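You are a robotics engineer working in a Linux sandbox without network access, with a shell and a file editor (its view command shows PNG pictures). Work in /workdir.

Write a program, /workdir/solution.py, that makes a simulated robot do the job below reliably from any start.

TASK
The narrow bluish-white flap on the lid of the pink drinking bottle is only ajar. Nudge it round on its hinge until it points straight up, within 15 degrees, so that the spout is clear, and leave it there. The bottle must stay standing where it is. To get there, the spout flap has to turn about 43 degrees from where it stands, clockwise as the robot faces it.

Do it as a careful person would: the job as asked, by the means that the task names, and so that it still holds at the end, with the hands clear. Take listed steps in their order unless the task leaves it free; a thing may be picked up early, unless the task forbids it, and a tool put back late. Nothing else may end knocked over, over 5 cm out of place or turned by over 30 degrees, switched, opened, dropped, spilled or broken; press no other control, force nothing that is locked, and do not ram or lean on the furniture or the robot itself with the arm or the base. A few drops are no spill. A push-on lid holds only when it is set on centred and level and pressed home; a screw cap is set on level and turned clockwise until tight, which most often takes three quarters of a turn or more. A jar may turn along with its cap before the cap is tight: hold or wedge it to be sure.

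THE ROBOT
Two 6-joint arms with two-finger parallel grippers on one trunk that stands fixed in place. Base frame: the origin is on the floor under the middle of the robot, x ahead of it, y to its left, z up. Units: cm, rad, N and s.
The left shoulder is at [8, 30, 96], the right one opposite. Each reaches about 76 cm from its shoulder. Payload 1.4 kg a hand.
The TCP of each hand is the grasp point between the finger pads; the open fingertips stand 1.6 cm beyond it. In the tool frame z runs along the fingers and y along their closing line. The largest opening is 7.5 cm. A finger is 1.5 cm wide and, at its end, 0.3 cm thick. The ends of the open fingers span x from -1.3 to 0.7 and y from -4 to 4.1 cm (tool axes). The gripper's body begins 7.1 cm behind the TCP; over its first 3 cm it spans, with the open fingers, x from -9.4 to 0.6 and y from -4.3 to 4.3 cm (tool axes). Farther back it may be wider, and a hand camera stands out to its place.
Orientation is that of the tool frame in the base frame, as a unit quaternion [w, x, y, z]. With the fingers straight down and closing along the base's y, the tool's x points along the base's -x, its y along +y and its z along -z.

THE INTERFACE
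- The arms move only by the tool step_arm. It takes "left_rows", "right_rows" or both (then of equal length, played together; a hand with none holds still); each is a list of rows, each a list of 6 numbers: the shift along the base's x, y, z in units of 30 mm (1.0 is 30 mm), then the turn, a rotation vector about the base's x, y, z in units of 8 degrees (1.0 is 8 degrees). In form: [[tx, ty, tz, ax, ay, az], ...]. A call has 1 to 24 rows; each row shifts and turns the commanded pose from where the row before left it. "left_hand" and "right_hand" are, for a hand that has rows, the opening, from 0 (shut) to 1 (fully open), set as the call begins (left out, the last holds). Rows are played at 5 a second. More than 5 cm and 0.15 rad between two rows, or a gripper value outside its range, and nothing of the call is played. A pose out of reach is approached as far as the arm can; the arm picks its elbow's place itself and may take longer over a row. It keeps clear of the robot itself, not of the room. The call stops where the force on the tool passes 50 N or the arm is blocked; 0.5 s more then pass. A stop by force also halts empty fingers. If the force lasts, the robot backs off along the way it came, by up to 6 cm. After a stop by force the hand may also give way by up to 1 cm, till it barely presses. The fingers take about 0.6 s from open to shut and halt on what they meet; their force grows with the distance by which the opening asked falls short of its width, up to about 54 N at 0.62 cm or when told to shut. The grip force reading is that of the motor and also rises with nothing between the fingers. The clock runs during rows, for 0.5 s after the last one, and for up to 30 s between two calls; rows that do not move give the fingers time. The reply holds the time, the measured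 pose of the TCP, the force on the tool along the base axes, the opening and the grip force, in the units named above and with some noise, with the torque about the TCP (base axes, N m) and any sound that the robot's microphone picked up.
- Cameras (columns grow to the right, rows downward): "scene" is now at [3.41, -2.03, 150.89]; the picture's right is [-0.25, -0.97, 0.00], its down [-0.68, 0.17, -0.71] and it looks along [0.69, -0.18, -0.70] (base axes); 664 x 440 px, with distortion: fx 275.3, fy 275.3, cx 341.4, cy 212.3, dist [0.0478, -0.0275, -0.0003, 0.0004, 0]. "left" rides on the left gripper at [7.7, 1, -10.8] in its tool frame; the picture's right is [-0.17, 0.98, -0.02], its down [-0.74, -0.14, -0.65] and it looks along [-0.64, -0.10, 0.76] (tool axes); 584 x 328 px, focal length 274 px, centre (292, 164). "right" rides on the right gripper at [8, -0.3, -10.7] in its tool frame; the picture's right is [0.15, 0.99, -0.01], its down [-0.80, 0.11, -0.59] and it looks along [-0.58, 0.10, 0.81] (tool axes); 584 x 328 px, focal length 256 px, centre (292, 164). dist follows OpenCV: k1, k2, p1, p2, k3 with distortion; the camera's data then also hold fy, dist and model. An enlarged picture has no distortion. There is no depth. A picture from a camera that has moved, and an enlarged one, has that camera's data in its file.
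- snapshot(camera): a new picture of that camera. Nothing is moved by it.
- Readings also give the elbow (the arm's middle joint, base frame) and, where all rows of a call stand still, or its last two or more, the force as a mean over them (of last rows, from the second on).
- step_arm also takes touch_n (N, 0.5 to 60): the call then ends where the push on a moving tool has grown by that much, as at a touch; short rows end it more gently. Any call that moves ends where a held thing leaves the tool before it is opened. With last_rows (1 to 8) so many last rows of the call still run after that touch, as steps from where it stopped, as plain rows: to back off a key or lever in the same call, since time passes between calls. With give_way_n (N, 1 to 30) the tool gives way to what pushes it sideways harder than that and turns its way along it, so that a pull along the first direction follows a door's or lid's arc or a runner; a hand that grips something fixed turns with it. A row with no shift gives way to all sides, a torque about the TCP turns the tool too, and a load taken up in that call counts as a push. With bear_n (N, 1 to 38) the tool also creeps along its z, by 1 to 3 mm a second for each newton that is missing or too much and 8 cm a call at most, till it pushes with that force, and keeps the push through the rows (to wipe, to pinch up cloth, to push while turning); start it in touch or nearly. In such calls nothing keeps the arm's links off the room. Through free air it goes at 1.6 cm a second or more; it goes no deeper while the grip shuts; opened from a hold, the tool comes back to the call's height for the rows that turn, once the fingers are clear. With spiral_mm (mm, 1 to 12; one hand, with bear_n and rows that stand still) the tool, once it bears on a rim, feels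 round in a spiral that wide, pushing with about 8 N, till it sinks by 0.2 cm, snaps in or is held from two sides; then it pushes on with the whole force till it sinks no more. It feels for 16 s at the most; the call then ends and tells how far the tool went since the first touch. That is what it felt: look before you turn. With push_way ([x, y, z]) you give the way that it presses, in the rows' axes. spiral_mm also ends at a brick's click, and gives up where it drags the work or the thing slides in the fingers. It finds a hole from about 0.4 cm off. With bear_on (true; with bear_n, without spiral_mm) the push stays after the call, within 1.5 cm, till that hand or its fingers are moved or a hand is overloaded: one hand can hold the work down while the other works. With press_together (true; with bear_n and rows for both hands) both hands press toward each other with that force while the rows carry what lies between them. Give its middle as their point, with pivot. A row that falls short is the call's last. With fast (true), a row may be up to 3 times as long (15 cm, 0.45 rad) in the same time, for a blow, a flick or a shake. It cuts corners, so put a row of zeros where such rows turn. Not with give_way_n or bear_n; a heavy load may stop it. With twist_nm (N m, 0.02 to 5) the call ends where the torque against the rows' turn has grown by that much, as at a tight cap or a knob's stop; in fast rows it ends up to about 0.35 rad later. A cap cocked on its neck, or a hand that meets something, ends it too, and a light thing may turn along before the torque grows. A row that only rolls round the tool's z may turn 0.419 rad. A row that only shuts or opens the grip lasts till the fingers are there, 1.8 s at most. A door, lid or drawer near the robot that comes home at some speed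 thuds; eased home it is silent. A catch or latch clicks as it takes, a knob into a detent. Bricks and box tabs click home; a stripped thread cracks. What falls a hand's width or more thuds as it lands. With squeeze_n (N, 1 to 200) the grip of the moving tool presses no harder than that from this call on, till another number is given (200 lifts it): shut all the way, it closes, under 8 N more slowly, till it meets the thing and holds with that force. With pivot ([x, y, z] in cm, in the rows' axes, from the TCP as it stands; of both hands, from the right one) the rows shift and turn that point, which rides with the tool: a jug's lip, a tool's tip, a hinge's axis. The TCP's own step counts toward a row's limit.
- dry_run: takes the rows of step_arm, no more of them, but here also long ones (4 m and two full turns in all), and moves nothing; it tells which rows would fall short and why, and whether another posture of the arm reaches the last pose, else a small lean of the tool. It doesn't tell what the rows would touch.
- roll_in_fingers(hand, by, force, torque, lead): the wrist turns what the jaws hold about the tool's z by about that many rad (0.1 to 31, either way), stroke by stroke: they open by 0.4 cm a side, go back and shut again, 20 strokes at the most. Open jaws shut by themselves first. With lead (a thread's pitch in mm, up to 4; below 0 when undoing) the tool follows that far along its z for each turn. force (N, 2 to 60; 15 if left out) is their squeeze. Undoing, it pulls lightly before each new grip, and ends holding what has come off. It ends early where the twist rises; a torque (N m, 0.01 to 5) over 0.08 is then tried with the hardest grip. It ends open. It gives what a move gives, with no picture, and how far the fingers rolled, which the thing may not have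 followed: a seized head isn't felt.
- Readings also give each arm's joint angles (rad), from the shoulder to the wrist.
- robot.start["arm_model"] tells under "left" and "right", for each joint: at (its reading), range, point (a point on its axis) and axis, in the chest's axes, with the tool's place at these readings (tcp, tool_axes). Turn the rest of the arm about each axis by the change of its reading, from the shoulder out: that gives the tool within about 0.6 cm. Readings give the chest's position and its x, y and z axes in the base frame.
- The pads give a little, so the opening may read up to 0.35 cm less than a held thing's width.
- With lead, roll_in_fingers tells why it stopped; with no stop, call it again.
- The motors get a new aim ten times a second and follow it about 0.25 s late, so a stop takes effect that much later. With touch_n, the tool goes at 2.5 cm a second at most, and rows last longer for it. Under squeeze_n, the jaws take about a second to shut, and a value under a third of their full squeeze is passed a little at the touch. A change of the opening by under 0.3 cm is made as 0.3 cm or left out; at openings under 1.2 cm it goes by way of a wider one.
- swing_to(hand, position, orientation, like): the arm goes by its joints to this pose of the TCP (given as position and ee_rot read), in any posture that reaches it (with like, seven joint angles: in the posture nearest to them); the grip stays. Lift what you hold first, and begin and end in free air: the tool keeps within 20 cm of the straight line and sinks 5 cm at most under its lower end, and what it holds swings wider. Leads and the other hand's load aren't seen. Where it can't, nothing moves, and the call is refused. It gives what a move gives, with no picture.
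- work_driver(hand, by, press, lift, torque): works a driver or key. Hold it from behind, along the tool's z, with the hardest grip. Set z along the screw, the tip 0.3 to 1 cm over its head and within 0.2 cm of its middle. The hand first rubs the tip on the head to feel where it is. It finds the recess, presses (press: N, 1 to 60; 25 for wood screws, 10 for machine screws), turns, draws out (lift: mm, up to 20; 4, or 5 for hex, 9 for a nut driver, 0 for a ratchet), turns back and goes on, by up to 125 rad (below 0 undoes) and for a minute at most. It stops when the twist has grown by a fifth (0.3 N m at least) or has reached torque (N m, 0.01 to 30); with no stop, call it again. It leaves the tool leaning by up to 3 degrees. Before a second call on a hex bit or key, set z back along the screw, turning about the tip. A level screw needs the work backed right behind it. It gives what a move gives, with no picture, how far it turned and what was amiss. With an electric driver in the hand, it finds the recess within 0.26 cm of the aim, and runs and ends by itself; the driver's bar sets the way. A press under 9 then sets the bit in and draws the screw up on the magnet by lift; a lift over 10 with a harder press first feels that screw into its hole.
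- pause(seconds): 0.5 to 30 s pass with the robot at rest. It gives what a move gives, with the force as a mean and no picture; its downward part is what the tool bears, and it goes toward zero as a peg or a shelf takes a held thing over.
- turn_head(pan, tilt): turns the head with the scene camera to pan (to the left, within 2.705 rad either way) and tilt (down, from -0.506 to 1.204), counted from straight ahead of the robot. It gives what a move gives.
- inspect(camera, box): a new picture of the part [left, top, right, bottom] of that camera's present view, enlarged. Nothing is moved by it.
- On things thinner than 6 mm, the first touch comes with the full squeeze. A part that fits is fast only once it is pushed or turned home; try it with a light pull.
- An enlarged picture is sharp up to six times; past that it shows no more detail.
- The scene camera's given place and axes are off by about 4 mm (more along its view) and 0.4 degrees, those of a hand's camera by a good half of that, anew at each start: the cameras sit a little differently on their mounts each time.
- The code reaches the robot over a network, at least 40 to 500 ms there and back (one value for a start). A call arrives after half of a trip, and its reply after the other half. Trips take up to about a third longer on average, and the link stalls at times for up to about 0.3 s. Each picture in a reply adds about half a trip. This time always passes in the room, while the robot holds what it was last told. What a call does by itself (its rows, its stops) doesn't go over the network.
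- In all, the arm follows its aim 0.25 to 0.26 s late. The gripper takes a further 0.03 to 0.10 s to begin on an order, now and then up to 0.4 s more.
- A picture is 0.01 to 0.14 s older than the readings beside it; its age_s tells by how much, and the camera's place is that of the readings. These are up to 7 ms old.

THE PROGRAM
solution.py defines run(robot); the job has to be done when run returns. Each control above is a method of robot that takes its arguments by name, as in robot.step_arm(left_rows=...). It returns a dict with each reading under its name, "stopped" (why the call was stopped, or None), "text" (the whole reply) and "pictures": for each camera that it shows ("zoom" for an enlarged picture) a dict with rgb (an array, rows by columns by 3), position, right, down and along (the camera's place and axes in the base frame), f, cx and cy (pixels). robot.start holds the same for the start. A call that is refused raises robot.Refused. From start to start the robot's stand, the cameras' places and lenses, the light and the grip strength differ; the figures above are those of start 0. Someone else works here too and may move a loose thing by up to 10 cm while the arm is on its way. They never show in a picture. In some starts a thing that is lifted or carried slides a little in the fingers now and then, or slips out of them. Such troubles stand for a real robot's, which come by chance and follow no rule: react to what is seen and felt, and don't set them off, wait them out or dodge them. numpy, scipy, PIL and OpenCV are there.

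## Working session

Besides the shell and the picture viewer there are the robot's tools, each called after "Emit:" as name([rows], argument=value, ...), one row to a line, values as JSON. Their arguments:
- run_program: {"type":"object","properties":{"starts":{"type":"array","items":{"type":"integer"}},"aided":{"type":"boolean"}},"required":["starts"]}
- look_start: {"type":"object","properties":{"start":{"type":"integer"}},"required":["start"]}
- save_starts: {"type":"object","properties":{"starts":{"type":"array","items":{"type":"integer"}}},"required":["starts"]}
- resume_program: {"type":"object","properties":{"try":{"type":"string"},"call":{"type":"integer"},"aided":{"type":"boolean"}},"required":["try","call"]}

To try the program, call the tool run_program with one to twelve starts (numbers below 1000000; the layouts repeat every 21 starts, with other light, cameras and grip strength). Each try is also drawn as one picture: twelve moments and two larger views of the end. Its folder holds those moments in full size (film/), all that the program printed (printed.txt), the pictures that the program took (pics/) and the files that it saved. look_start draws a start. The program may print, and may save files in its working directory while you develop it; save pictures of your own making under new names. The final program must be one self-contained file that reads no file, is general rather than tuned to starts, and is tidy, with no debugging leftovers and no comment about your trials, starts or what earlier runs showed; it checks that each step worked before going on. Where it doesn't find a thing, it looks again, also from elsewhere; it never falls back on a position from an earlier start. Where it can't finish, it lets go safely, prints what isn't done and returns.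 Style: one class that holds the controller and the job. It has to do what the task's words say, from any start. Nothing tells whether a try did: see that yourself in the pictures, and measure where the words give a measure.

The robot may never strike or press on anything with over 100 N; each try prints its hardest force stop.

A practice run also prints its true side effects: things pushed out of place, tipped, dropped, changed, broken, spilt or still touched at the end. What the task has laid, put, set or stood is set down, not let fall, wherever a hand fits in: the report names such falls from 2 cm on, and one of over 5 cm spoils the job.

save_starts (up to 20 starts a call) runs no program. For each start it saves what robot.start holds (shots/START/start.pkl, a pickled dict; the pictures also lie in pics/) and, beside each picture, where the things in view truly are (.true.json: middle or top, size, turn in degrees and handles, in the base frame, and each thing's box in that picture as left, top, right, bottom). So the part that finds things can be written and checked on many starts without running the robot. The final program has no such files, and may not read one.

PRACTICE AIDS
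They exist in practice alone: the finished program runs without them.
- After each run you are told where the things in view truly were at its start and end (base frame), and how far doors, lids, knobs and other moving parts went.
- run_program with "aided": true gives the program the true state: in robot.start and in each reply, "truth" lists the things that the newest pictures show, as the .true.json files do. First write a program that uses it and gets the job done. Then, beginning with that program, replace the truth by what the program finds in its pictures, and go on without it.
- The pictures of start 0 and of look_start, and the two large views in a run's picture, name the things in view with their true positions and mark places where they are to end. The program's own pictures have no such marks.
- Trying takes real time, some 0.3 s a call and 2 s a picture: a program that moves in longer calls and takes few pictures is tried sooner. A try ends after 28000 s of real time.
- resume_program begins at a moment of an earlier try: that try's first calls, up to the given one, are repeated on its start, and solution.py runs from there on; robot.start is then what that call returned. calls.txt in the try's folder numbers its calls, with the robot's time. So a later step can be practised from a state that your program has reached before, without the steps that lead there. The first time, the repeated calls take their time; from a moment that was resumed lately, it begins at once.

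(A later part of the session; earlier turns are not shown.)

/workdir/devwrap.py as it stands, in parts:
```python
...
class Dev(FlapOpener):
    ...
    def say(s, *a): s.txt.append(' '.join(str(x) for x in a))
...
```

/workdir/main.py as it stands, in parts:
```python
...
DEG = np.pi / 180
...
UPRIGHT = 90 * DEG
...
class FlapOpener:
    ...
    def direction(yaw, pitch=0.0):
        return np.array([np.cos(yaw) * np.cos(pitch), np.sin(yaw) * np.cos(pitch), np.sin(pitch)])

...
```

Emit:
run_program(starts=[104,25,74,209,1,2,5,7], aided=true)

```text
start 104: the program ran to its end; ended at 48 s after 35 calls; force stops 0; side effects: none; picture: runs/012_start104/film.png
truly, at the start (base frame, cm): spout flap middle [72.4, 7.3, 100.8], turned to 45.4 degrees (shut 0.0, open 130.0); price label middle [44.8, 42.6, 77.9], turned -6.0 degrees; price label middle [49.5, 42.1, 77.9], turned -6.0 degrees; label backing card middle [49.7, 44.1, 77.8], turned -6.0 degrees; caution label middle [45.2, 46.5, 77.9], turned -6.0 degrees; caution label middle [49.9, 46.0, 77.9], turned -6.0 degrees; caution label middle [54.6, 45.5, 77.9], turned -6.0 degrees; brown pine cone middle [44.7, 53.1, 79.6], turned -173.0 degrees; boxwood sprig middle [52.2, 57.4, 79.5], turned 97.0 degrees; part-filled gift tray middle [52.2, 59.4, 79.8], turned 7.0 degrees; white bauble middle [60.2, 62.8, 80.0], turned -173.0 degrees; pink drinking bottle middle [72.5, 7.5, 87.1], turned 6.0 degrees; pink bottle lid middle [72.5, 7.5, 88.8], turned 6.0 degrees; pink wrist strap middle [73.8, 2.7, 86.5], its own corners [[72.9, 2.8, 93.7], [74.4, 3.2, 93.7], [74.3, 3.7, 93.5], [72.8, 3.3, 93.5]], 18% lying open
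truly, at the end (base frame, cm): spout flap middle [72.8, 4.3, 101.6], turned to 92.2 degrees (shut 0.0, open 130.0); price label middle [44.8, 42.6, 77.9], turned -6.0 degrees; price label middle [49.5, 42.1, 77.9], turned -6.0 degrees; label backing card middle [49.7, 44.1, 77.8], turned -6.0 degrees; caution label middle [45.2, 46.5, 77.9], turned -6.0 degrees; pink bottle lid middle [72.5, 7.5, 88.8], turned 6.0 degrees; caution label middle [49.9, 46.0, 77.9], turned -6.0 degrees; caution label middle [54.6, 45.5, 77.9], turned -6.0 degrees; pink drinking bottle middle [72.5, 7.5, 87.1], turned 6.0 degrees; brown pine cone middle [44.7, 53.1, 79.6], turned -173.0 degrees; pink wrist strap middle [73.8, 2.7, 86.5], its own corners [[72.9, 2.8, 93.7], [74.4, 3.2, 93.7], [74.3, 3.7, 93.5], [72.8, 3.3, 93.5]], 18% lying open
truly, parts that move: spout flap turns from 0 (shut) to 130 (open) degrees: 45.4 at the start, 45.4 to 92.2 on the way, 92.2 at the end
Done: the flap stands at 92 degrees and the hands are clear.
left skew -17 pitch -12 ov 0.9 spare 3.4 cost -2.9 | size 0.953/0.943 moved 0.0 minfit 0.65 0.54 maxerr 0.52

start 25: the program ran to its end; ended at 49 s after 34 calls; force stops 0; side effects: none; picture: runs/012_start25/film.png
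truly, at the start (base frame, cm): spout flap middle [72.3, -7.0, 89.7], turned to 40.0 degrees (shut 0.0, open 130.0); caution label middle [50.4, 28.5, 69.2], turned 30.0 degrees; price label middle [52.2, 25.5, 69.2], turned 30.0 degrees; caution label middle [54.1, 30.6, 69.2], turned 30.0 degrees; label backing card middle [55.0, 29.1, 69.2], turned 30.0 degrees; price label middle [55.9, 27.6, 69.2], turned 30.0 degrees; brown pine cone middle [54.3, 43.9, 70.8], turned 167.0 degrees; caution label middle [57.8, 32.8, 69.2], turned 30.0 degrees; misprinted price label middle [59.5, 29.7, 69.2], turned 30.0 degrees; twine ball middle [55.7, 51.0, 70.9], turned -14.0 degrees; birch log middle [58.9, 48.5, 70.9], turned -13.0 degrees; boxwood sprig middle [62.0, 45.2, 70.7], turned 77.0 degrees; birch log middle [61.0, 48.2, 70.9], turned -13.0 degrees; part-filled gift tray middle [62.7, 46.8, 71.0], turned -13.0 degrees; brown pine cone middle [60.6, 51.8, 70.8], turned 67.0 degrees; pink wrist strap middle [72.6, -11.5, 77.0], its own corners [[71.9, -11.2, 83.5], [73.3, -11.1, 83.5], [73.2, -10.7, 83.3], [71.9, -10.8, 83.3]], 18% lying open
truly, at the end (base frame, cm): spout flap middle [72.0, -9.8, 90.7], turned to 91.5 degrees (shut 0.0, open 130.0); caution label middle [50.4, 28.5, 69.2], turned 30.0 degrees; price label middle [52.2, 25.5, 69.2], turned 30.0 degrees; caution label middle [54.1, 30.6, 69.2], turned 30.0 degrees; label backing card middle [55.0, 29.1, 69.2], turned 30.0 degrees; price label middle [55.9, 27.6, 69.2], turned 30.0 degrees; brown pine cone middle [54.3, 43.9, 70.8], turned 167.0 degrees; caution label middle [57.8, 32.8, 69.2], turned 30.0 degrees; misprinted price label middle [59.5, 29.7, 69.2], turned 30.0 degrees; pink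 bottle lid middle [72.3, -7.1, 79.1], turned -6.0 degrees; twine ball middle [55.7, 51.0, 70.9], turned -14.0 degrees; birch log middle [58.9, 48.5, 70.9], turned -13.0 degrees; boxwood sprig middle [62.0, 45.2, 70.7], turned 77.0 degrees; birch log middle [61.0, 48.2, 70.9], turned -13.0 degrees; part-filled gift tray middle [62.7, 46.8, 71.0], turned -13.0 degrees; brown pine cone middle [60.6, 51.8, 70.8], turned 67.0 degrees
truly, parts that move: spout flap turns from 0 (shut) to 130 (open) degrees: 40 at the start, 40 to 91.5 on the way, 91.5 at the end
Done: the flap stands at 91 degrees and the hands are clear.
right skew 3 pitch -12 ov 0.9 spare 2.0 cost -2.4 | size 0.854/0.847 moved 0.1 minfit 0.75 0.71 maxerr 0.91

start 74: the program ran to its end; ended at 53 s after 34 calls; force stops 0; side effects: none; picture: runs/012_start74/film.png
truly, at the start (base frame, cm): spout flap middle [56.7, -52.5, 101.5], turned to 43.5 degrees (shut 0.0, open 130.0); pink drinking bottle middle [56.8, -52.5, 87.6], turned -39.0 degrees; price label middle [62.6, -15.1, 78.2], turned 12.0 degrees; pink bottle lid middle [56.8, -52.5, 89.4], turned -39.0 degrees; pink wrist strap middle [54.3, -56.9, 87.0], its own corners [[53.8, -56.1, 94.3], [55.1, -56.9, 94.4], [55.4, -56.5, 94.1], [54.0, -55.7, 94.1]], 18% lying open; caution label middle [61.8, -11.2, 78.2], turned 12.0 degrees; price label middle [67.3, -14.1, 78.2], turned 12.0 degrees; label backing card middle [66.9, -12.1, 78.1], turned 12.0 degrees; caution label middle [66.5, -10.2, 78.2], turned 12.0 degrees; misprinted price label middle [72.0, -13.0, 78.2], turned 12.0 degrees; caution label middle [71.2, -9.2, 78.2], turned 12.0 degrees; yellow sticker sheet middle [70.5, -60.5, 78.2], its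 own corners [[51.8, -62.2, 78.1], [78.8, -77.4, 78.5], [89.2, -58.8, 78.5], [62.1, -43.7, 78.1]], 100% lying open
truly, at the end (base frame, cm): spout flap middle [54.8, -54.8, 102.5], turned to 90.0 degrees (shut 0.0, open 130.0); pink bottle lid middle [56.8, -52.5, 89.4], turned -39.0 degrees; pink drinking bottle middle [56.8, -52.5, 87.6], turned -39.0 degrees; pink wrist strap middle [54.3, -56.9, 87.0], its own corners [[53.8, -56.1, 94.3], [55.1, -56.9, 94.3], [55.4, -56.5, 94.1], [54.0, -55.7, 94.1]], 18% lying open; round clear sticker middle [66.1, -62.0, 78.3], turned -39.0 degrees; round clear sticker middle [64.4, -65.0, 78.3], turned -39.0 degrees; price label middle [62.6, -15.1, 78.2], turned 12.0 degrees; yellow sticker sheet middle [70.5, -60.5, 78.2], its own corners [[51.8, -62.2, 78.1], [78.8, -77.4, 78.5], [89.2, -58.8, 78.5], [62.1, -43.7, 78.1]], 100% lying open; caution label middle [61.8, -11.2, 78.2], turned 12.0 degrees; round clear sticker middle [67.6, -66.8, 78.3], turned -39.0 degrees
truly, parts that move: spout flap turns from 0 (shut) to 130 (open) degrees: 43.5 at the start, 43.5 to 90 on the way, 90 at the end
Done: the flap stands at 90 degrees and the hands are clear.
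right skew -2 pitch -12 ov 0.9 spare 15.1 cost -2.7 | size 0.957/0.967 moved 0.1 minfit 0.74 0.67 maxerr 0.48

start 209: the program ran to its end; ended at 54 s after 34 calls; force stops 0; side effects: none; picture: runs/012_start209/film.png
truly, at the start (base frame, cm): spout flap middle [72.4, 7.3, 100.8], turned to 45.4 degrees (shut 0.0, open 130.0); price label middle [44.8, 42.6, 77.9], turned -6.0 degrees; price label middle [49.5, 42.1, 77.9], turned -6.0 degrees; label backing card middle [49.7, 44.1, 77.8], turned -6.0 degrees; caution label middle [45.2, 46.5, 77.9], turned -6.0 degrees; caution label middle [49.9, 46.0, 77.9], turned -6.0 degrees; caution label middle [54.6, 45.5, 77.9], turned -6.0 degrees; brown pine cone middle [44.7, 53.1, 79.6], turned -173.0 degrees; boxwood sprig middle [52.2, 57.4, 79.5], turned 97.0 degrees; birch log middle [47.7, 59.6, 79.7], turned 7.0 degrees; birch log middle [50.0, 60.1, 79.7], turned 7.0 degrees; part-filled gift tray middle [52.2, 59.4, 79.8], turned 7.0 degrees; pink drinking bottle middle [72.5, 7.5, 87.1], turned 6.0 degrees; white bauble middle [60.2, 62.8, 80.0], turned -173.0 degrees; pink bottle lid middle [72.5, 7.5, 88.8], turned 6.0 degrees; pink wrist strap middle [73.8, 2.7, 86.5], its own corners [[72.9, 2.8, 93.7], [74.4, 3.2, 93.7], [74.3, 3.7, 93.5], [72.8, 3.3, 93.5]], 18% lying open
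truly, at the end (base frame, cm): spout flap middle [72.7, 4.4, 101.6], turned to 92.3 degrees (shut 0.0, open 130.0); price label middle [44.8, 42.6, 77.9], turned -6.0 degrees; price label middle [49.5, 42.1, 77.9], turned -6.0 degrees; label backing card middle [49.7, 44.1, 77.8], turned -6.0 degrees; caution label middle [45.2, 46.5, 77.9], turned -6.0 degrees; pink bottle lid middle [72.5, 7.5, 88.8], turned 6.0 degrees; caution label middle [49.9, 46.0, 77.9], turned -6.0 degrees; caution label middle [54.6, 45.5, 77.9], turned -6.0 degrees; pink drinking bottle middle [72.5, 7.5, 87.1], turned 6.0 degrees; brown pine cone middle [44.7, 53.1, 79.6], turned -173.0 degrees; pink wrist strap middle [73.8, 2.7, 86.5], its own corners [[72.9, 2.9, 93.7], [74.4, 3.3, 93.7], [74.3, 3.8, 93.5], [72.8, 3.4, 93.5]], 17% lying open
truly, parts that move: spout flap turns from 0 (shut) to 130 (open) degrees: 45.4 at the start, 45.4 to 92.3 on the way, 92.3 at the end
Done: the flap stands at 92 degrees and the hands are clear.
left skew -18 pitch -12 ov 0.9 spare 3.9 cost -2.9 | size 0.943/0.943 moved 0.1 minfit 0.70 0.56 maxerr 0.25

start 1: the program ran to its end; ended at 52 s after 32 calls; force stops 0; side effects: none; picture: runs/012_start1/film.png
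truly, at the start (base frame, cm): spout flap middle [70.8, 1.6, 94.8], turned to 43.0 degrees (shut 0.0, open 130.0); caution label middle [50.5, 37.2, 73.2], turned 26.0 degrees; price label middle [52.1, 33.9, 73.2], turned 26.0 degrees; label backing card middle [55.3, 37.5, 73.1], turned 26.0 degrees; caution label middle [54.5, 39.2, 73.2], turned 26.0 degrees; price label middle [56.1, 35.9, 73.2], turned 26.0 degrees; brown pine cone middle [47.4, 51.6, 74.8], turned 172.0 degrees; misprinted price label middle [60.1, 37.9, 73.2], turned 26.0 degrees; boxwood sprig middle [55.4, 53.8, 74.8], turned 82.0 degrees; birch log middle [51.8, 56.9, 74.9], turned -8.0 degrees; birch log middle [54.0, 56.7, 74.9], turned -8.0 degrees; twine ball middle [48.2, 59.2, 74.9], turned -9.0 degrees; part-filled gift tray middle [55.9, 55.5, 75.0], turned -8.0 degrees; brown pine cone middle [53.3, 60.5, 74.8], turned 72.0 degrees; white bauble middle [64.0, 56.7, 75.2], turned 172.0 degrees; pink bottle lid middle [70.9, 1.7, 83.6], turned 2.0 degrees
truly, at the end (base frame, cm): spout flap middle [70.9, -1.1, 95.7], turned to 90.0 degrees (shut 0.0, open 130.0); price label middle [52.1, 33.9, 73.2], turned 26.0 degrees; caution label middle [50.5, 37.2, 73.2], turned 26.0 degrees; pink bottle lid middle [70.9, 1.7, 83.6], turned 2.0 degrees; price label middle [56.1, 35.9, 73.2], turned 26.0 degrees; label backing card middle [55.3, 37.5, 73.1], turned 26.0 degrees; misprinted price label middle [60.1, 37.9, 73.2], turned 26.0 degrees; pink drinking bottle middle [70.9, 1.7, 81.9], turned 2.0 degrees
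truly, parts that move: spout flap turns from 0 (shut) to 130 (open) degrees: 43 at the start, 43 to 90 on the way, 90 at the end
Done: the flap stands at 90 degrees and the hands are clear.
left skew -18 pitch -12 ov 0.9 spare 4.9 cost -2.9 | size 0.899/0.900 moved 0.0 minfit 0.69 0.58 maxerr 0.46

start 2: the program ran to its end; ended at 52 s after 34 calls; force stops 0; side effects: none; picture: runs/012_start2/film.png
truly, at the start (base frame, cm): spout flap middle [70.5, 2.2, 100.7], turned to 40.0 degrees (shut 0.0, open 130.0); caution label middle [52.8, 44.2, 77.6], turned 10.0 degrees; label backing card middle [57.9, 43.1, 77.5], turned 10.0 degrees; part-filled gift tray middle [60.1, 63.7, 79.6], turned -4.0 degrees; pink wrist strap middle [71.0, -2.9, 86.3], its own corners [[70.2, -2.6, 93.7], [71.7, -2.4, 93.7], [71.7, -1.9, 93.5], [70.1, -2.0, 93.5]], 18% lying open; pink drinking bottle middle [70.6, 2.1, 87.0], turned -4.0 degrees; pink bottle lid middle [70.6, 2.1, 88.7], turned -4.0 degrees
truly, at the end (base frame, cm): spout flap middle [70.3, -0.9, 101.8], turned to 91.4 degrees (shut 0.0, open 130.0); pink bottle lid middle [70.6, 2.1, 88.7], turned -4.0 degrees; caution label middle [52.8, 44.2, 77.6], turned 10.0 degrees; pink drinking bottle middle [70.6, 2.1, 87.0], turned -4.0 degrees; label backing card middle [57.9, 43.1, 77.5], turned 10.0 degrees; pink wrist strap middle [71.0, -2.9, 86.3], its own corners [[70.2, -2.6, 93.7], [71.8, -2.4, 93.7], [71.7, -1.9, 93.5], [70.2, -2.0, 93.5]], 18% lying open
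truly, parts that move: spout flap turns from 0 (shut) to 130 (open) degrees: 40 at the start, 40 to 91.4 on the way, 91.4 at the end
Done: the flap stands at 91 degrees and the hands are clear.
left skew -12 pitch -12 ov 0.9 spare 4.0 cost -3.0 | size 0.954/0.969 moved 0.1 minfit 0.68 0.57 maxerr 0.52

start 5: the program ran to its end; ended at 46 s after 34 calls; force stops 0; side effects: none; picture: runs/012_start5/film.png
truly, at the start (base frame, cm): spout flap middle [69.4, 2.7, 91.4], turned to 40.0 degrees (shut 0.0, open 130.0); price label middle [45.2, 35.7, 70.8], turned -46.0 degrees; price label middle [48.2, 32.7, 70.8], turned -46.0 degrees; label backing card middle [49.5, 33.9, 70.7], turned -46.0 degrees; misprinted price label middle [51.2, 29.6, 70.8], turned -46.0 degrees; caution label middle [47.8, 38.2, 70.8], turned -46.0 degrees; caution label middle [50.8, 35.1, 70.8], turned -46.0 degrees; caution label middle [53.8, 32.1, 70.8], turned -46.0 degrees; brown pine cone middle [44.7, 48.1, 72.3], turned 176.0 degrees; boxwood sprig middle [52.2, 50.6, 72.3], turned 86.0 degrees; birch log middle [48.6, 53.4, 72.4], turned -4.0 degrees; birch log middle [50.7, 53.4, 72.4], turned -4.0 degrees; twine ball middle [45.0, 55.3, 72.5], turned -5.0 degrees; part-filled gift tray middle [52.6, 52.3, 72.6], turned -4.0 degrees; brown pine cone middle [49.7, 56.9, 72.3], turned 76.0 degrees; white bauble middle [60.3, 54.0, 72.7], turned 176.0 degrees
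truly, at the end (base frame, cm): spout flap middle [69.5, -0.3, 92.4], turned to 93.9 degrees (shut 0.0, open 130.0); misprinted price label middle [51.2, 29.6, 70.8], turned -46.0 degrees; price label middle [48.2, 32.7, 70.8], turned -46.0 degrees; price label middle [45.2, 35.7, 70.8], turned -46.0 degrees; label backing card middle [49.5, 33.9, 70.7], turned -46.0 degrees; caution label middle [53.8, 32.1, 70.8], turned -46.0 degrees; caution label middle [50.8, 35.1, 70.8], turned -46.0 degrees; pink bottle lid middle [69.5, 2.6, 80.7], turned 2.0 degrees; caution label middle [47.8, 38.2, 70.8], turned -46.0 degrees; pink drinking bottle middle [69.5, 2.6, 79.2], turned 2.0 degrees; brown pine cone middle [44.7, 48.1, 72.3], turned 176.0 degrees
truly, parts that move: spout flap turns from 0 (shut) to 130 (open) degrees: 40 at the start, 40 to 93.9 on the way, 93.9 at the end
Done: the flap stands at 93 degrees and the hands are clear.
left skew -17 pitch -12 ov 0.9 spare 6.8 cost -2.9 | size 0.868/0.865 moved 0.0 minfit 0.63 0.48 maxerr 0.38

start 7: the program ran to its end; ended at 48 s after 32 calls; force stops 0; side effects: none; picture: runs/012_start7/film.png
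truly, at the start (base frame, cm): spout flap middle [75.7, -8.6, 91.2], turned to 40.0 degrees (shut 0.0, open 130.0); price label middle [58.3, 30.0, 70.4], turned -47.0 degrees; caution label middle [60.9, 32.5, 70.4], turned -47.0 degrees; price label middle [61.2, 26.9, 70.4], turned -47.0 degrees; label backing card middle [62.5, 28.1, 70.4], turned -47.0 degrees; caution label middle [63.8, 29.3, 70.4], turned -47.0 degrees; misprinted price label middle [64.1, 23.7, 70.4], turned -47.0 degrees; caution label middle [66.7, 26.1, 70.4], turned -47.0 degrees; boxwood sprig middle [69.6, 37.8, 72.0], turned 30.0 degrees; part-filled gift tray middle [71.2, 38.4, 72.2], turned -60.0 degrees; birch log middle [71.1, 40.6, 72.1], turned -60.0 degrees; white bauble middle [76.9, 32.9, 72.4], turned 120.0 degrees; pink wrist strap middle [75.9, -13.2, 78.3], its own corners [[75.2, -12.9, 84.9], [76.6, -12.8, 84.9], [76.6, -12.3, 84.7], [75.2, -12.4, 84.7]], 18% lying open; pink bottle lid middle [75.8, -8.7, 80.5], turned -7.0 degrees; pink drinking bottle middle [75.8, -8.7, 78.9], turned -7.0 degrees
truly, at the end (base frame, cm): spout flap middle [75.3, -11.3, 92.2], turned to 89.4 degrees (shut 0.0, open 130.0); price label middle [58.3, 30.0, 70.4], turned -47.0 degrees; caution label middle [60.9, 32.5, 70.4], turned -47.0 degrees; price label middle [61.2, 26.9, 70.4], turned -47.0 degrees; label backing card middle [62.5, 28.1, 70.4], turned -47.0 degrees; caution label middle [63.8, 29.3, 70.4], turned -47.0 degrees; misprinted price label middle [64.1, 23.7, 70.4], turned -47.0 degrees; caution label middle [66.7, 26.1, 70.4], turned -47.0 degrees; boxwood sprig middle [69.6, 37.8, 72.0], turned 30.0 degrees; birch log middle [69.8, 42.4, 72.1], turned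 -60.0 degrees; birch log middle [71.1, 40.6, 72.1], turned -60.0 degrees; part-filled gift tray middle [71.2, 38.4, 72.2], turned -60.0 degrees; twine ball middle [69.5, 46.5, 72.1], turned -61.0 degrees; pink bottle lid middle [75.7, -8.7, 80.5], turned -7.0 degrees; brown pine cone middle [73.5, 43.4, 72.0], turned 20.0 degrees
truly, parts that move: spout flap turns from 0 (shut) to 130 (open) degrees: 40 at the start, 40 to 89.4 on the way, 89.4 at the end
Done: the flap stands at 89 degrees and the hands are clear.
right skew 26 pitch -2 ov 0.9 spare 1.9 cost -0.2 | size 0.887/0.872 moved 0.1 minfit 0.73 0.67 maxerr 0.77
```

View /workdir/runs/012_start5/film.png

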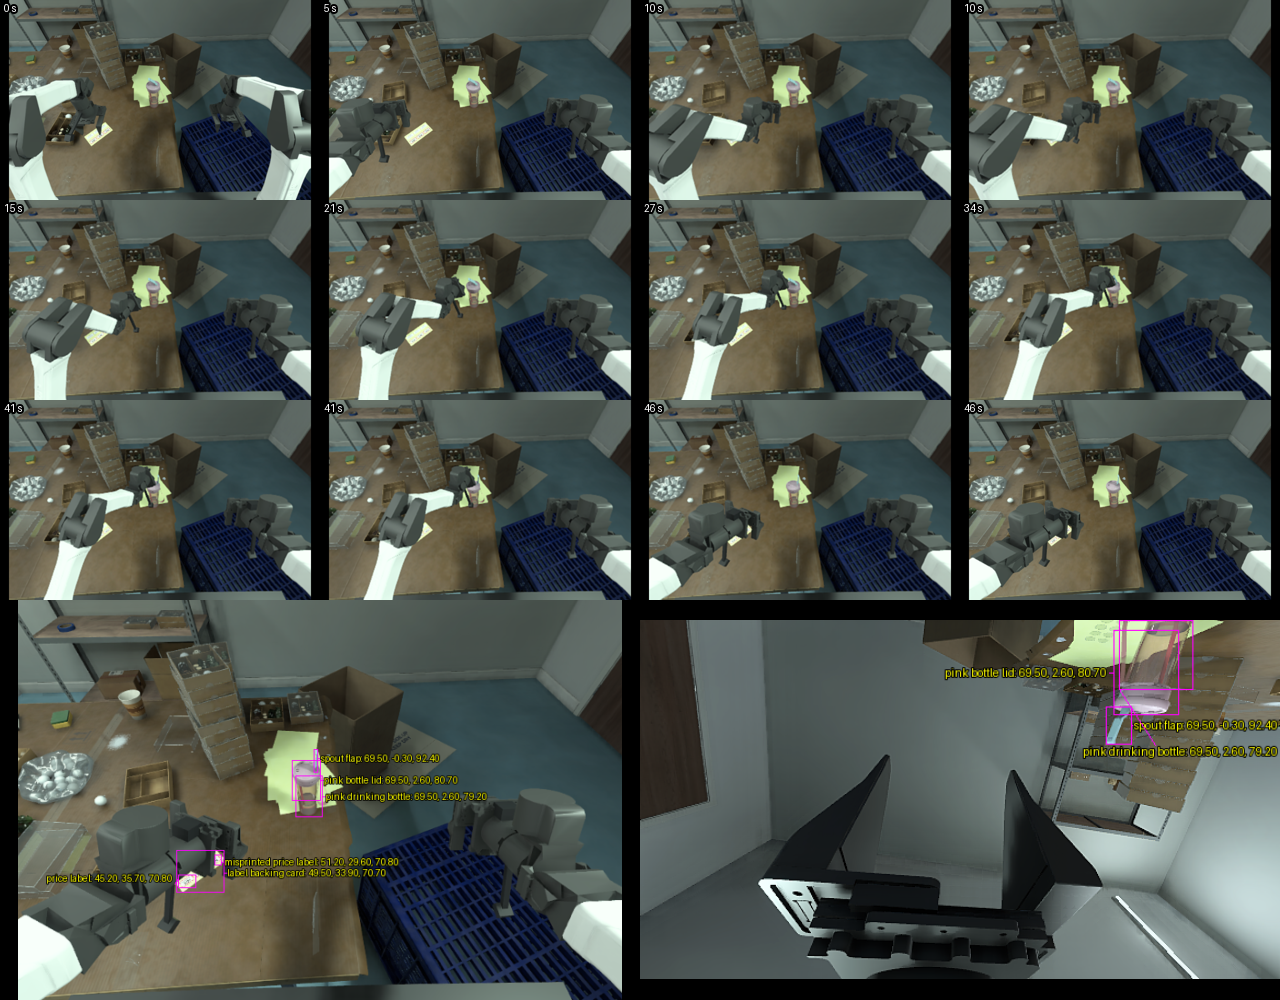

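```bash
cd /workdir && cat > inj_over.py <<'EOF'

_sweep = Dev.sweep
def _over(s, stance):
    global UPRIGHT
    if not hasattr(s, 'did'):
        s.did = 1; UPRIGHT = np.random.default_rng().uniform(100, 122) * DEG; print('inject overshoot to', round(UPRIGHT / DEG))
    try: _sweep(s, stance)
    finally: UPRIGHT = 90 * DEG
Dev.sweep = _over
EOF
cat main.py devwrap.py inj_over.py > solution.py && python -c "import solution"
```

```text
(no output)
```

Emit:
run_program(starts=[21,23,27,32], aided=true)

```text
start 21: the program ran to its end; ended at 81 s after 58 calls; force stops 0; side effects: none; picture: runs/013_start21/film.png
truly, at the start (base frame, cm): spout flap middle [75.2, 5.6, 105.7], turned to 47.3 degrees (shut 0.0, open 130.0); price label middle [62.0, 50.5, 81.5], turned -37.0 degrees; label backing card middle [67.2, 49.1, 81.4], turned -37.0 degrees; pink drinking bottle middle [75.3, 5.9, 91.2], turned -6.0 degrees; pink bottle lid middle [75.3, 5.9, 93.0], turned -6.0 degrees
truly, at the end (base frame, cm): spout flap middle [74.9, 2.8, 106.5], turned to 89.0 degrees (shut 0.0, open 130.0); pink bottle lid middle [75.3, 5.8, 93.0], turned -6.0 degrees; pink drinking bottle middle [75.3, 5.8, 91.2], turned -6.0 degrees; pink wrist strap middle [75.6, 0.7, 90.5], its own corners [[74.7, 1.0, 98.1], [76.3, 1.1, 98.1], [76.3, 1.6, 97.9], [74.7, 1.5, 97.9]], 18% lying open
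truly, parts that move: spout flap turns from 0 (shut) to 130 (open) degrees: 47.3 at the start, 47.3 to 104.7 on the way, 89 at the end
inject overshoot to 102
Done: the flap stands at 89 degrees and the hands are clear.
left skew 18 pitch 13 ov 0.9 spare 1.2 cost 5.0 | size 0.997/1.006 moved 0.1 minfit 0.62 0.44 maxerr 0.80

start 23: the program ran to its end; ended at 89 s after 60 calls; force stops 0; side effects: none; picture: runs/013_start23/film.png
truly, at the start (base frame, cm): spout flap middle [70.5, 2.2, 100.7], turned to 40.0 degrees (shut 0.0, open 130.0); caution label middle [52.8, 44.2, 77.6], turned 10.0 degrees; label backing card middle [57.9, 43.1, 77.5], turned 10.0 degrees; boxwood sprig middle [59.7, 61.8, 79.3], turned 86.0 degrees; part-filled gift tray middle [60.1, 63.7, 79.6], turned -4.0 degrees; pink wrist strap middle [71.0, -2.9, 86.3], its own corners [[70.2, -2.6, 93.7], [71.7, -2.4, 93.7], [71.7, -1.9, 93.5], [70.1, -2.0, 93.5]], 18% lying open; pink drinking bottle middle [70.6, 2.1, 87.0], turned -4.0 degrees; pink bottle lid middle [70.6, 2.1, 88.7], turned -4.0 degrees
truly, at the end (base frame, cm): spout flap middle [70.3, -0.9, 101.8], turned to 91.0 degrees (shut 0.0, open 130.0); pink bottle lid middle [70.6, 2.1, 88.7], turned -4.0 degrees; price label middle [53.5, 40.3, 77.6], turned 10.0 degrees; caution label middle [52.8, 44.2, 77.6], turned 10.0 degrees; pink drinking bottle middle [70.6, 2.1, 87.0], turned -4.0 degrees; pink wrist strap middle [71.0, -2.9, 86.3], its own corners [[70.2, -2.6, 93.7], [71.7, -2.4, 93.7], [71.7, -1.9, 93.5], [70.1, -2.0, 93.5]], 18% lying open; price label middle [58.2, 41.1, 77.6], turned 10.0 degrees; label backing card middle [57.9, 43.1, 77.5], turned 10.0 degrees; caution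 label middle [57.5, 45.0, 77.6], turned 10.0 degrees; misprinted price label middle [62.9, 41.9, 77.6], turned 10.0 degrees
truly, parts that move: spout flap turns from 0 (shut) to 130 (open) degrees: 40 at the start, 40 to 106.6 on the way, 91 at the end
inject overshoot to 104
Done: the flap stands at 91 degrees and the hands are clear.
right skew -16 pitch -12 ov 0.9 spare 4.5 cost -2.9 | size 0.942/0.967 moved 0.1 minfit 0.68 0.56 maxerr 0.53

start 27: the program ran to its end; ended at 116 s after 68 calls; force stops 0; side effects: none; picture: runs/013_start27/film.png
truly, at the start (base frame, cm): spout flap middle [76.6, -3.9, 102.6], turned to 40.0 degrees (shut 0.0, open 130.0); price label middle [50.2, 35.1, 79.2], turned 22.0 degrees; caution label middle [48.7, 38.8, 79.2], turned 22.0 degrees; price label middle [54.7, 36.9, 79.2], turned 22.0 degrees; label backing card middle [54.0, 38.7, 79.2], turned 22.0 degrees; misprinted price label middle [59.2, 38.7, 79.2], turned 22.0 degrees; brown pine cone middle [55.0, 53.8, 81.0], turned 177.0 degrees; twine ball middle [55.1, 62.0, 81.1], turned -3.0 degrees; birch log middle [59.2, 59.9, 81.1], turned -3.0 degrees; boxwood sprig middle [63.4, 56.9, 81.0], turned 87.0 degrees; birch log middle [61.7, 60.0, 81.1], turned -3.0 degrees; part-filled gift tray middle [63.8, 58.8, 81.3], turned -3.0 degrees; brown pine cone middle [60.5, 64.0, 81.0], turned 77.0 degrees; pink wrist strap middle [77.3, -9.0, 88.1], its own corners [[76.4, -8.7, 95.5], [78.0, -8.6, 95.5], [77.9, -8.0, 95.3], [76.4, -8.2, 95.3]], 18% lying open
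truly, at the end (base frame, cm): spout flap middle [76.5, -6.7, 103.7], turned to 85.8 degrees (shut 0.0, open 130.0); price label middle [50.2, 35.1, 79.2], turned 22.0 degrees; caution label middle [48.7, 38.8, 79.2], turned 22.0 degrees; price label middle [54.7, 36.9, 79.2], turned 22.0 degrees; label backing card middle [54.0, 38.7, 79.2], turned 22.0 degrees; caution label middle [53.2, 40.6, 79.2], turned 22.0 degrees; misprinted price label middle [59.2, 38.7, 79.2], turned 22.0 degrees; pink bottle lid middle [76.7, -4.0, 90.5], turned -2.0 degrees; caution label middle [57.7, 42.4, 79.2], turned 22.0 degrees; pink wrist strap middle [77.3, -9.0, 88.1], its own corners [[76.4, -8.8, 95.5], [78.0, -8.6, 95.5], [77.9, -8.0, 95.3], [76.4, -8.2, 95.3]], 18% lying open; pink drinking bottle middle [76.7, -4.0, 88.7], turned -2.0 degrees
truly, parts that move: spout flap turns from 0 (shut) to 130 (open) degrees: 40 at the start, 40 to 114.7 on the way, 85.8 at the end
inject overshoot to 109
Done: the flap stands at 86 degrees and the hands are clear.
right skew -13 pitch -7 ov 0.9 spare 2.2 cost -2.8 | size 0.956/0.979 moved 0.1 minfit 0.62 0.50 maxerr 0.95

start 32: the program ran to its end; ended at 80 s after 62 calls; force stops 0; side effects: none; picture: runs/013_start32/film.png
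truly, at the start (base frame, cm): spout flap middle [56.7, -52.5, 101.5], turned to 43.5 degrees (shut 0.0, open 130.0); pink drinking bottle middle [56.8, -52.5, 87.6], turned -39.0 degrees; price label middle [62.6, -15.1, 78.2], turned 12.0 degrees; pink bottle lid middle [56.8, -52.5, 89.4], turned -39.0 degrees; caution label middle [61.8, -11.2, 78.2], turned 12.0 degrees; pink wrist strap middle [54.3, -56.9, 87.0], its own corners [[53.8, -56.1, 94.3], [55.1, -56.9, 94.4], [55.4, -56.5, 94.1], [54.0, -55.7, 94.1]], 18% lying open; price label middle [67.3, -14.1, 78.2], turned 12.0 degrees; label backing card middle [66.9, -12.1, 78.1], turned 12.0 degrees; caution label middle [66.5, -10.2, 78.2], turned 12.0 degrees; misprinted price label middle [72.0, -13.0, 78.2], turned 12.0 degrees; caution label middle [71.2, -9.2, 78.2], turned 12.0 degrees; yellow sticker sheet middle [70.5, -60.5, 78.2], its own corners [[51.8, -62.2, 78.1], [78.8, -77.4, 78.5], [89.2, -58.8, 78.5], [62.1, -43.7, 78.1]], 100% lying open
truly, at the end (base frame, cm): spout flap middle [54.9, -54.8, 102.5], turned to 89.3 degrees (shut 0.0, open 130.0); pink bottle lid middle [56.8, -52.5, 89.4], turned -39.0 degrees; pink wrist strap middle [54.3, -56.9, 87.0], its own corners [[53.8, -56.1, 94.3], [55.1, -56.9, 94.4], [55.4, -56.5, 94.1], [54.0, -55.7, 94.1]], 18% lying open; pink drinking bottle middle [56.8, -52.5, 87.6], turned -39.0 degrees; round clear sticker middle [66.1, -62.0, 78.3], turned -39.0 degrees; round clear sticker middle [64.4, -65.0, 78.3], turned -39.0 degrees; yellow sticker sheet middle [70.5, -60.5, 78.2], its own corners [[51.8, -62.2, 78.1], [78.8, -77.4, 78.5], [89.2, -58.8, 78.5], [62.1, -43.7, 78.1]], 100% lying open; round clear sticker middle [67.6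, -66.8, 78.3], turned -39.0 degrees
truly, parts that move: spout flap turns from 0 (shut) to 130 (open) degrees: 43.5 at the start, 43.5 to 118.3 on the way, 89.3 at the end
inject overshoot to 115
Done: the flap stands at 89 degrees and the hands are clear.
right skew -10 pitch -12 ov 0.9 spare 18.5 cost -3.0 | size 0.945/0.966 moved 0.1 minfit 0.72 0.66 maxerr 0.38
```

```bash
cd /workdir && cat > inj_move.py <<'EOF'

_reach = Dev.reach
_rng = np.random.default_rng()
_look = Dev.look_from_hand
def _lk(s, *a, **k):
    _look(s, *a, **k)
    s.n = getattr(s, 'n', 0) + 1
    if s.n == 1: s.when = _rng.integers(1, 4)
    if s.n == s.when:
        d = s.direction(_rng.uniform(0, 6.28)) * _rng.uniform(2, 10 if s.when < 3 else 5)
        s.bottle['centre'] = s.bottle['centre'] + d; print('inject offset', d.round(1), 'after look', s.n); s.say('INJECT', d)
Dev.look_from_hand = _lk
_fold = Dev.fold_arms
def _fd(s):
    _fold(s)
    if _rng.random() < 0.5:
        pan = s.state['head pan, tilt'][0] + _rng.choice([-1.1, 1.3]); print('inject pan', round(pan, 2))
        s.state = s.robot.turn_head(pan=float(pan), tilt=0.75)
Dev.fold_arms = _fd
EOF
cat main.py devwrap.py inj_move.py > solution.py && python -c "import solution"
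```

```text
(no output)
```

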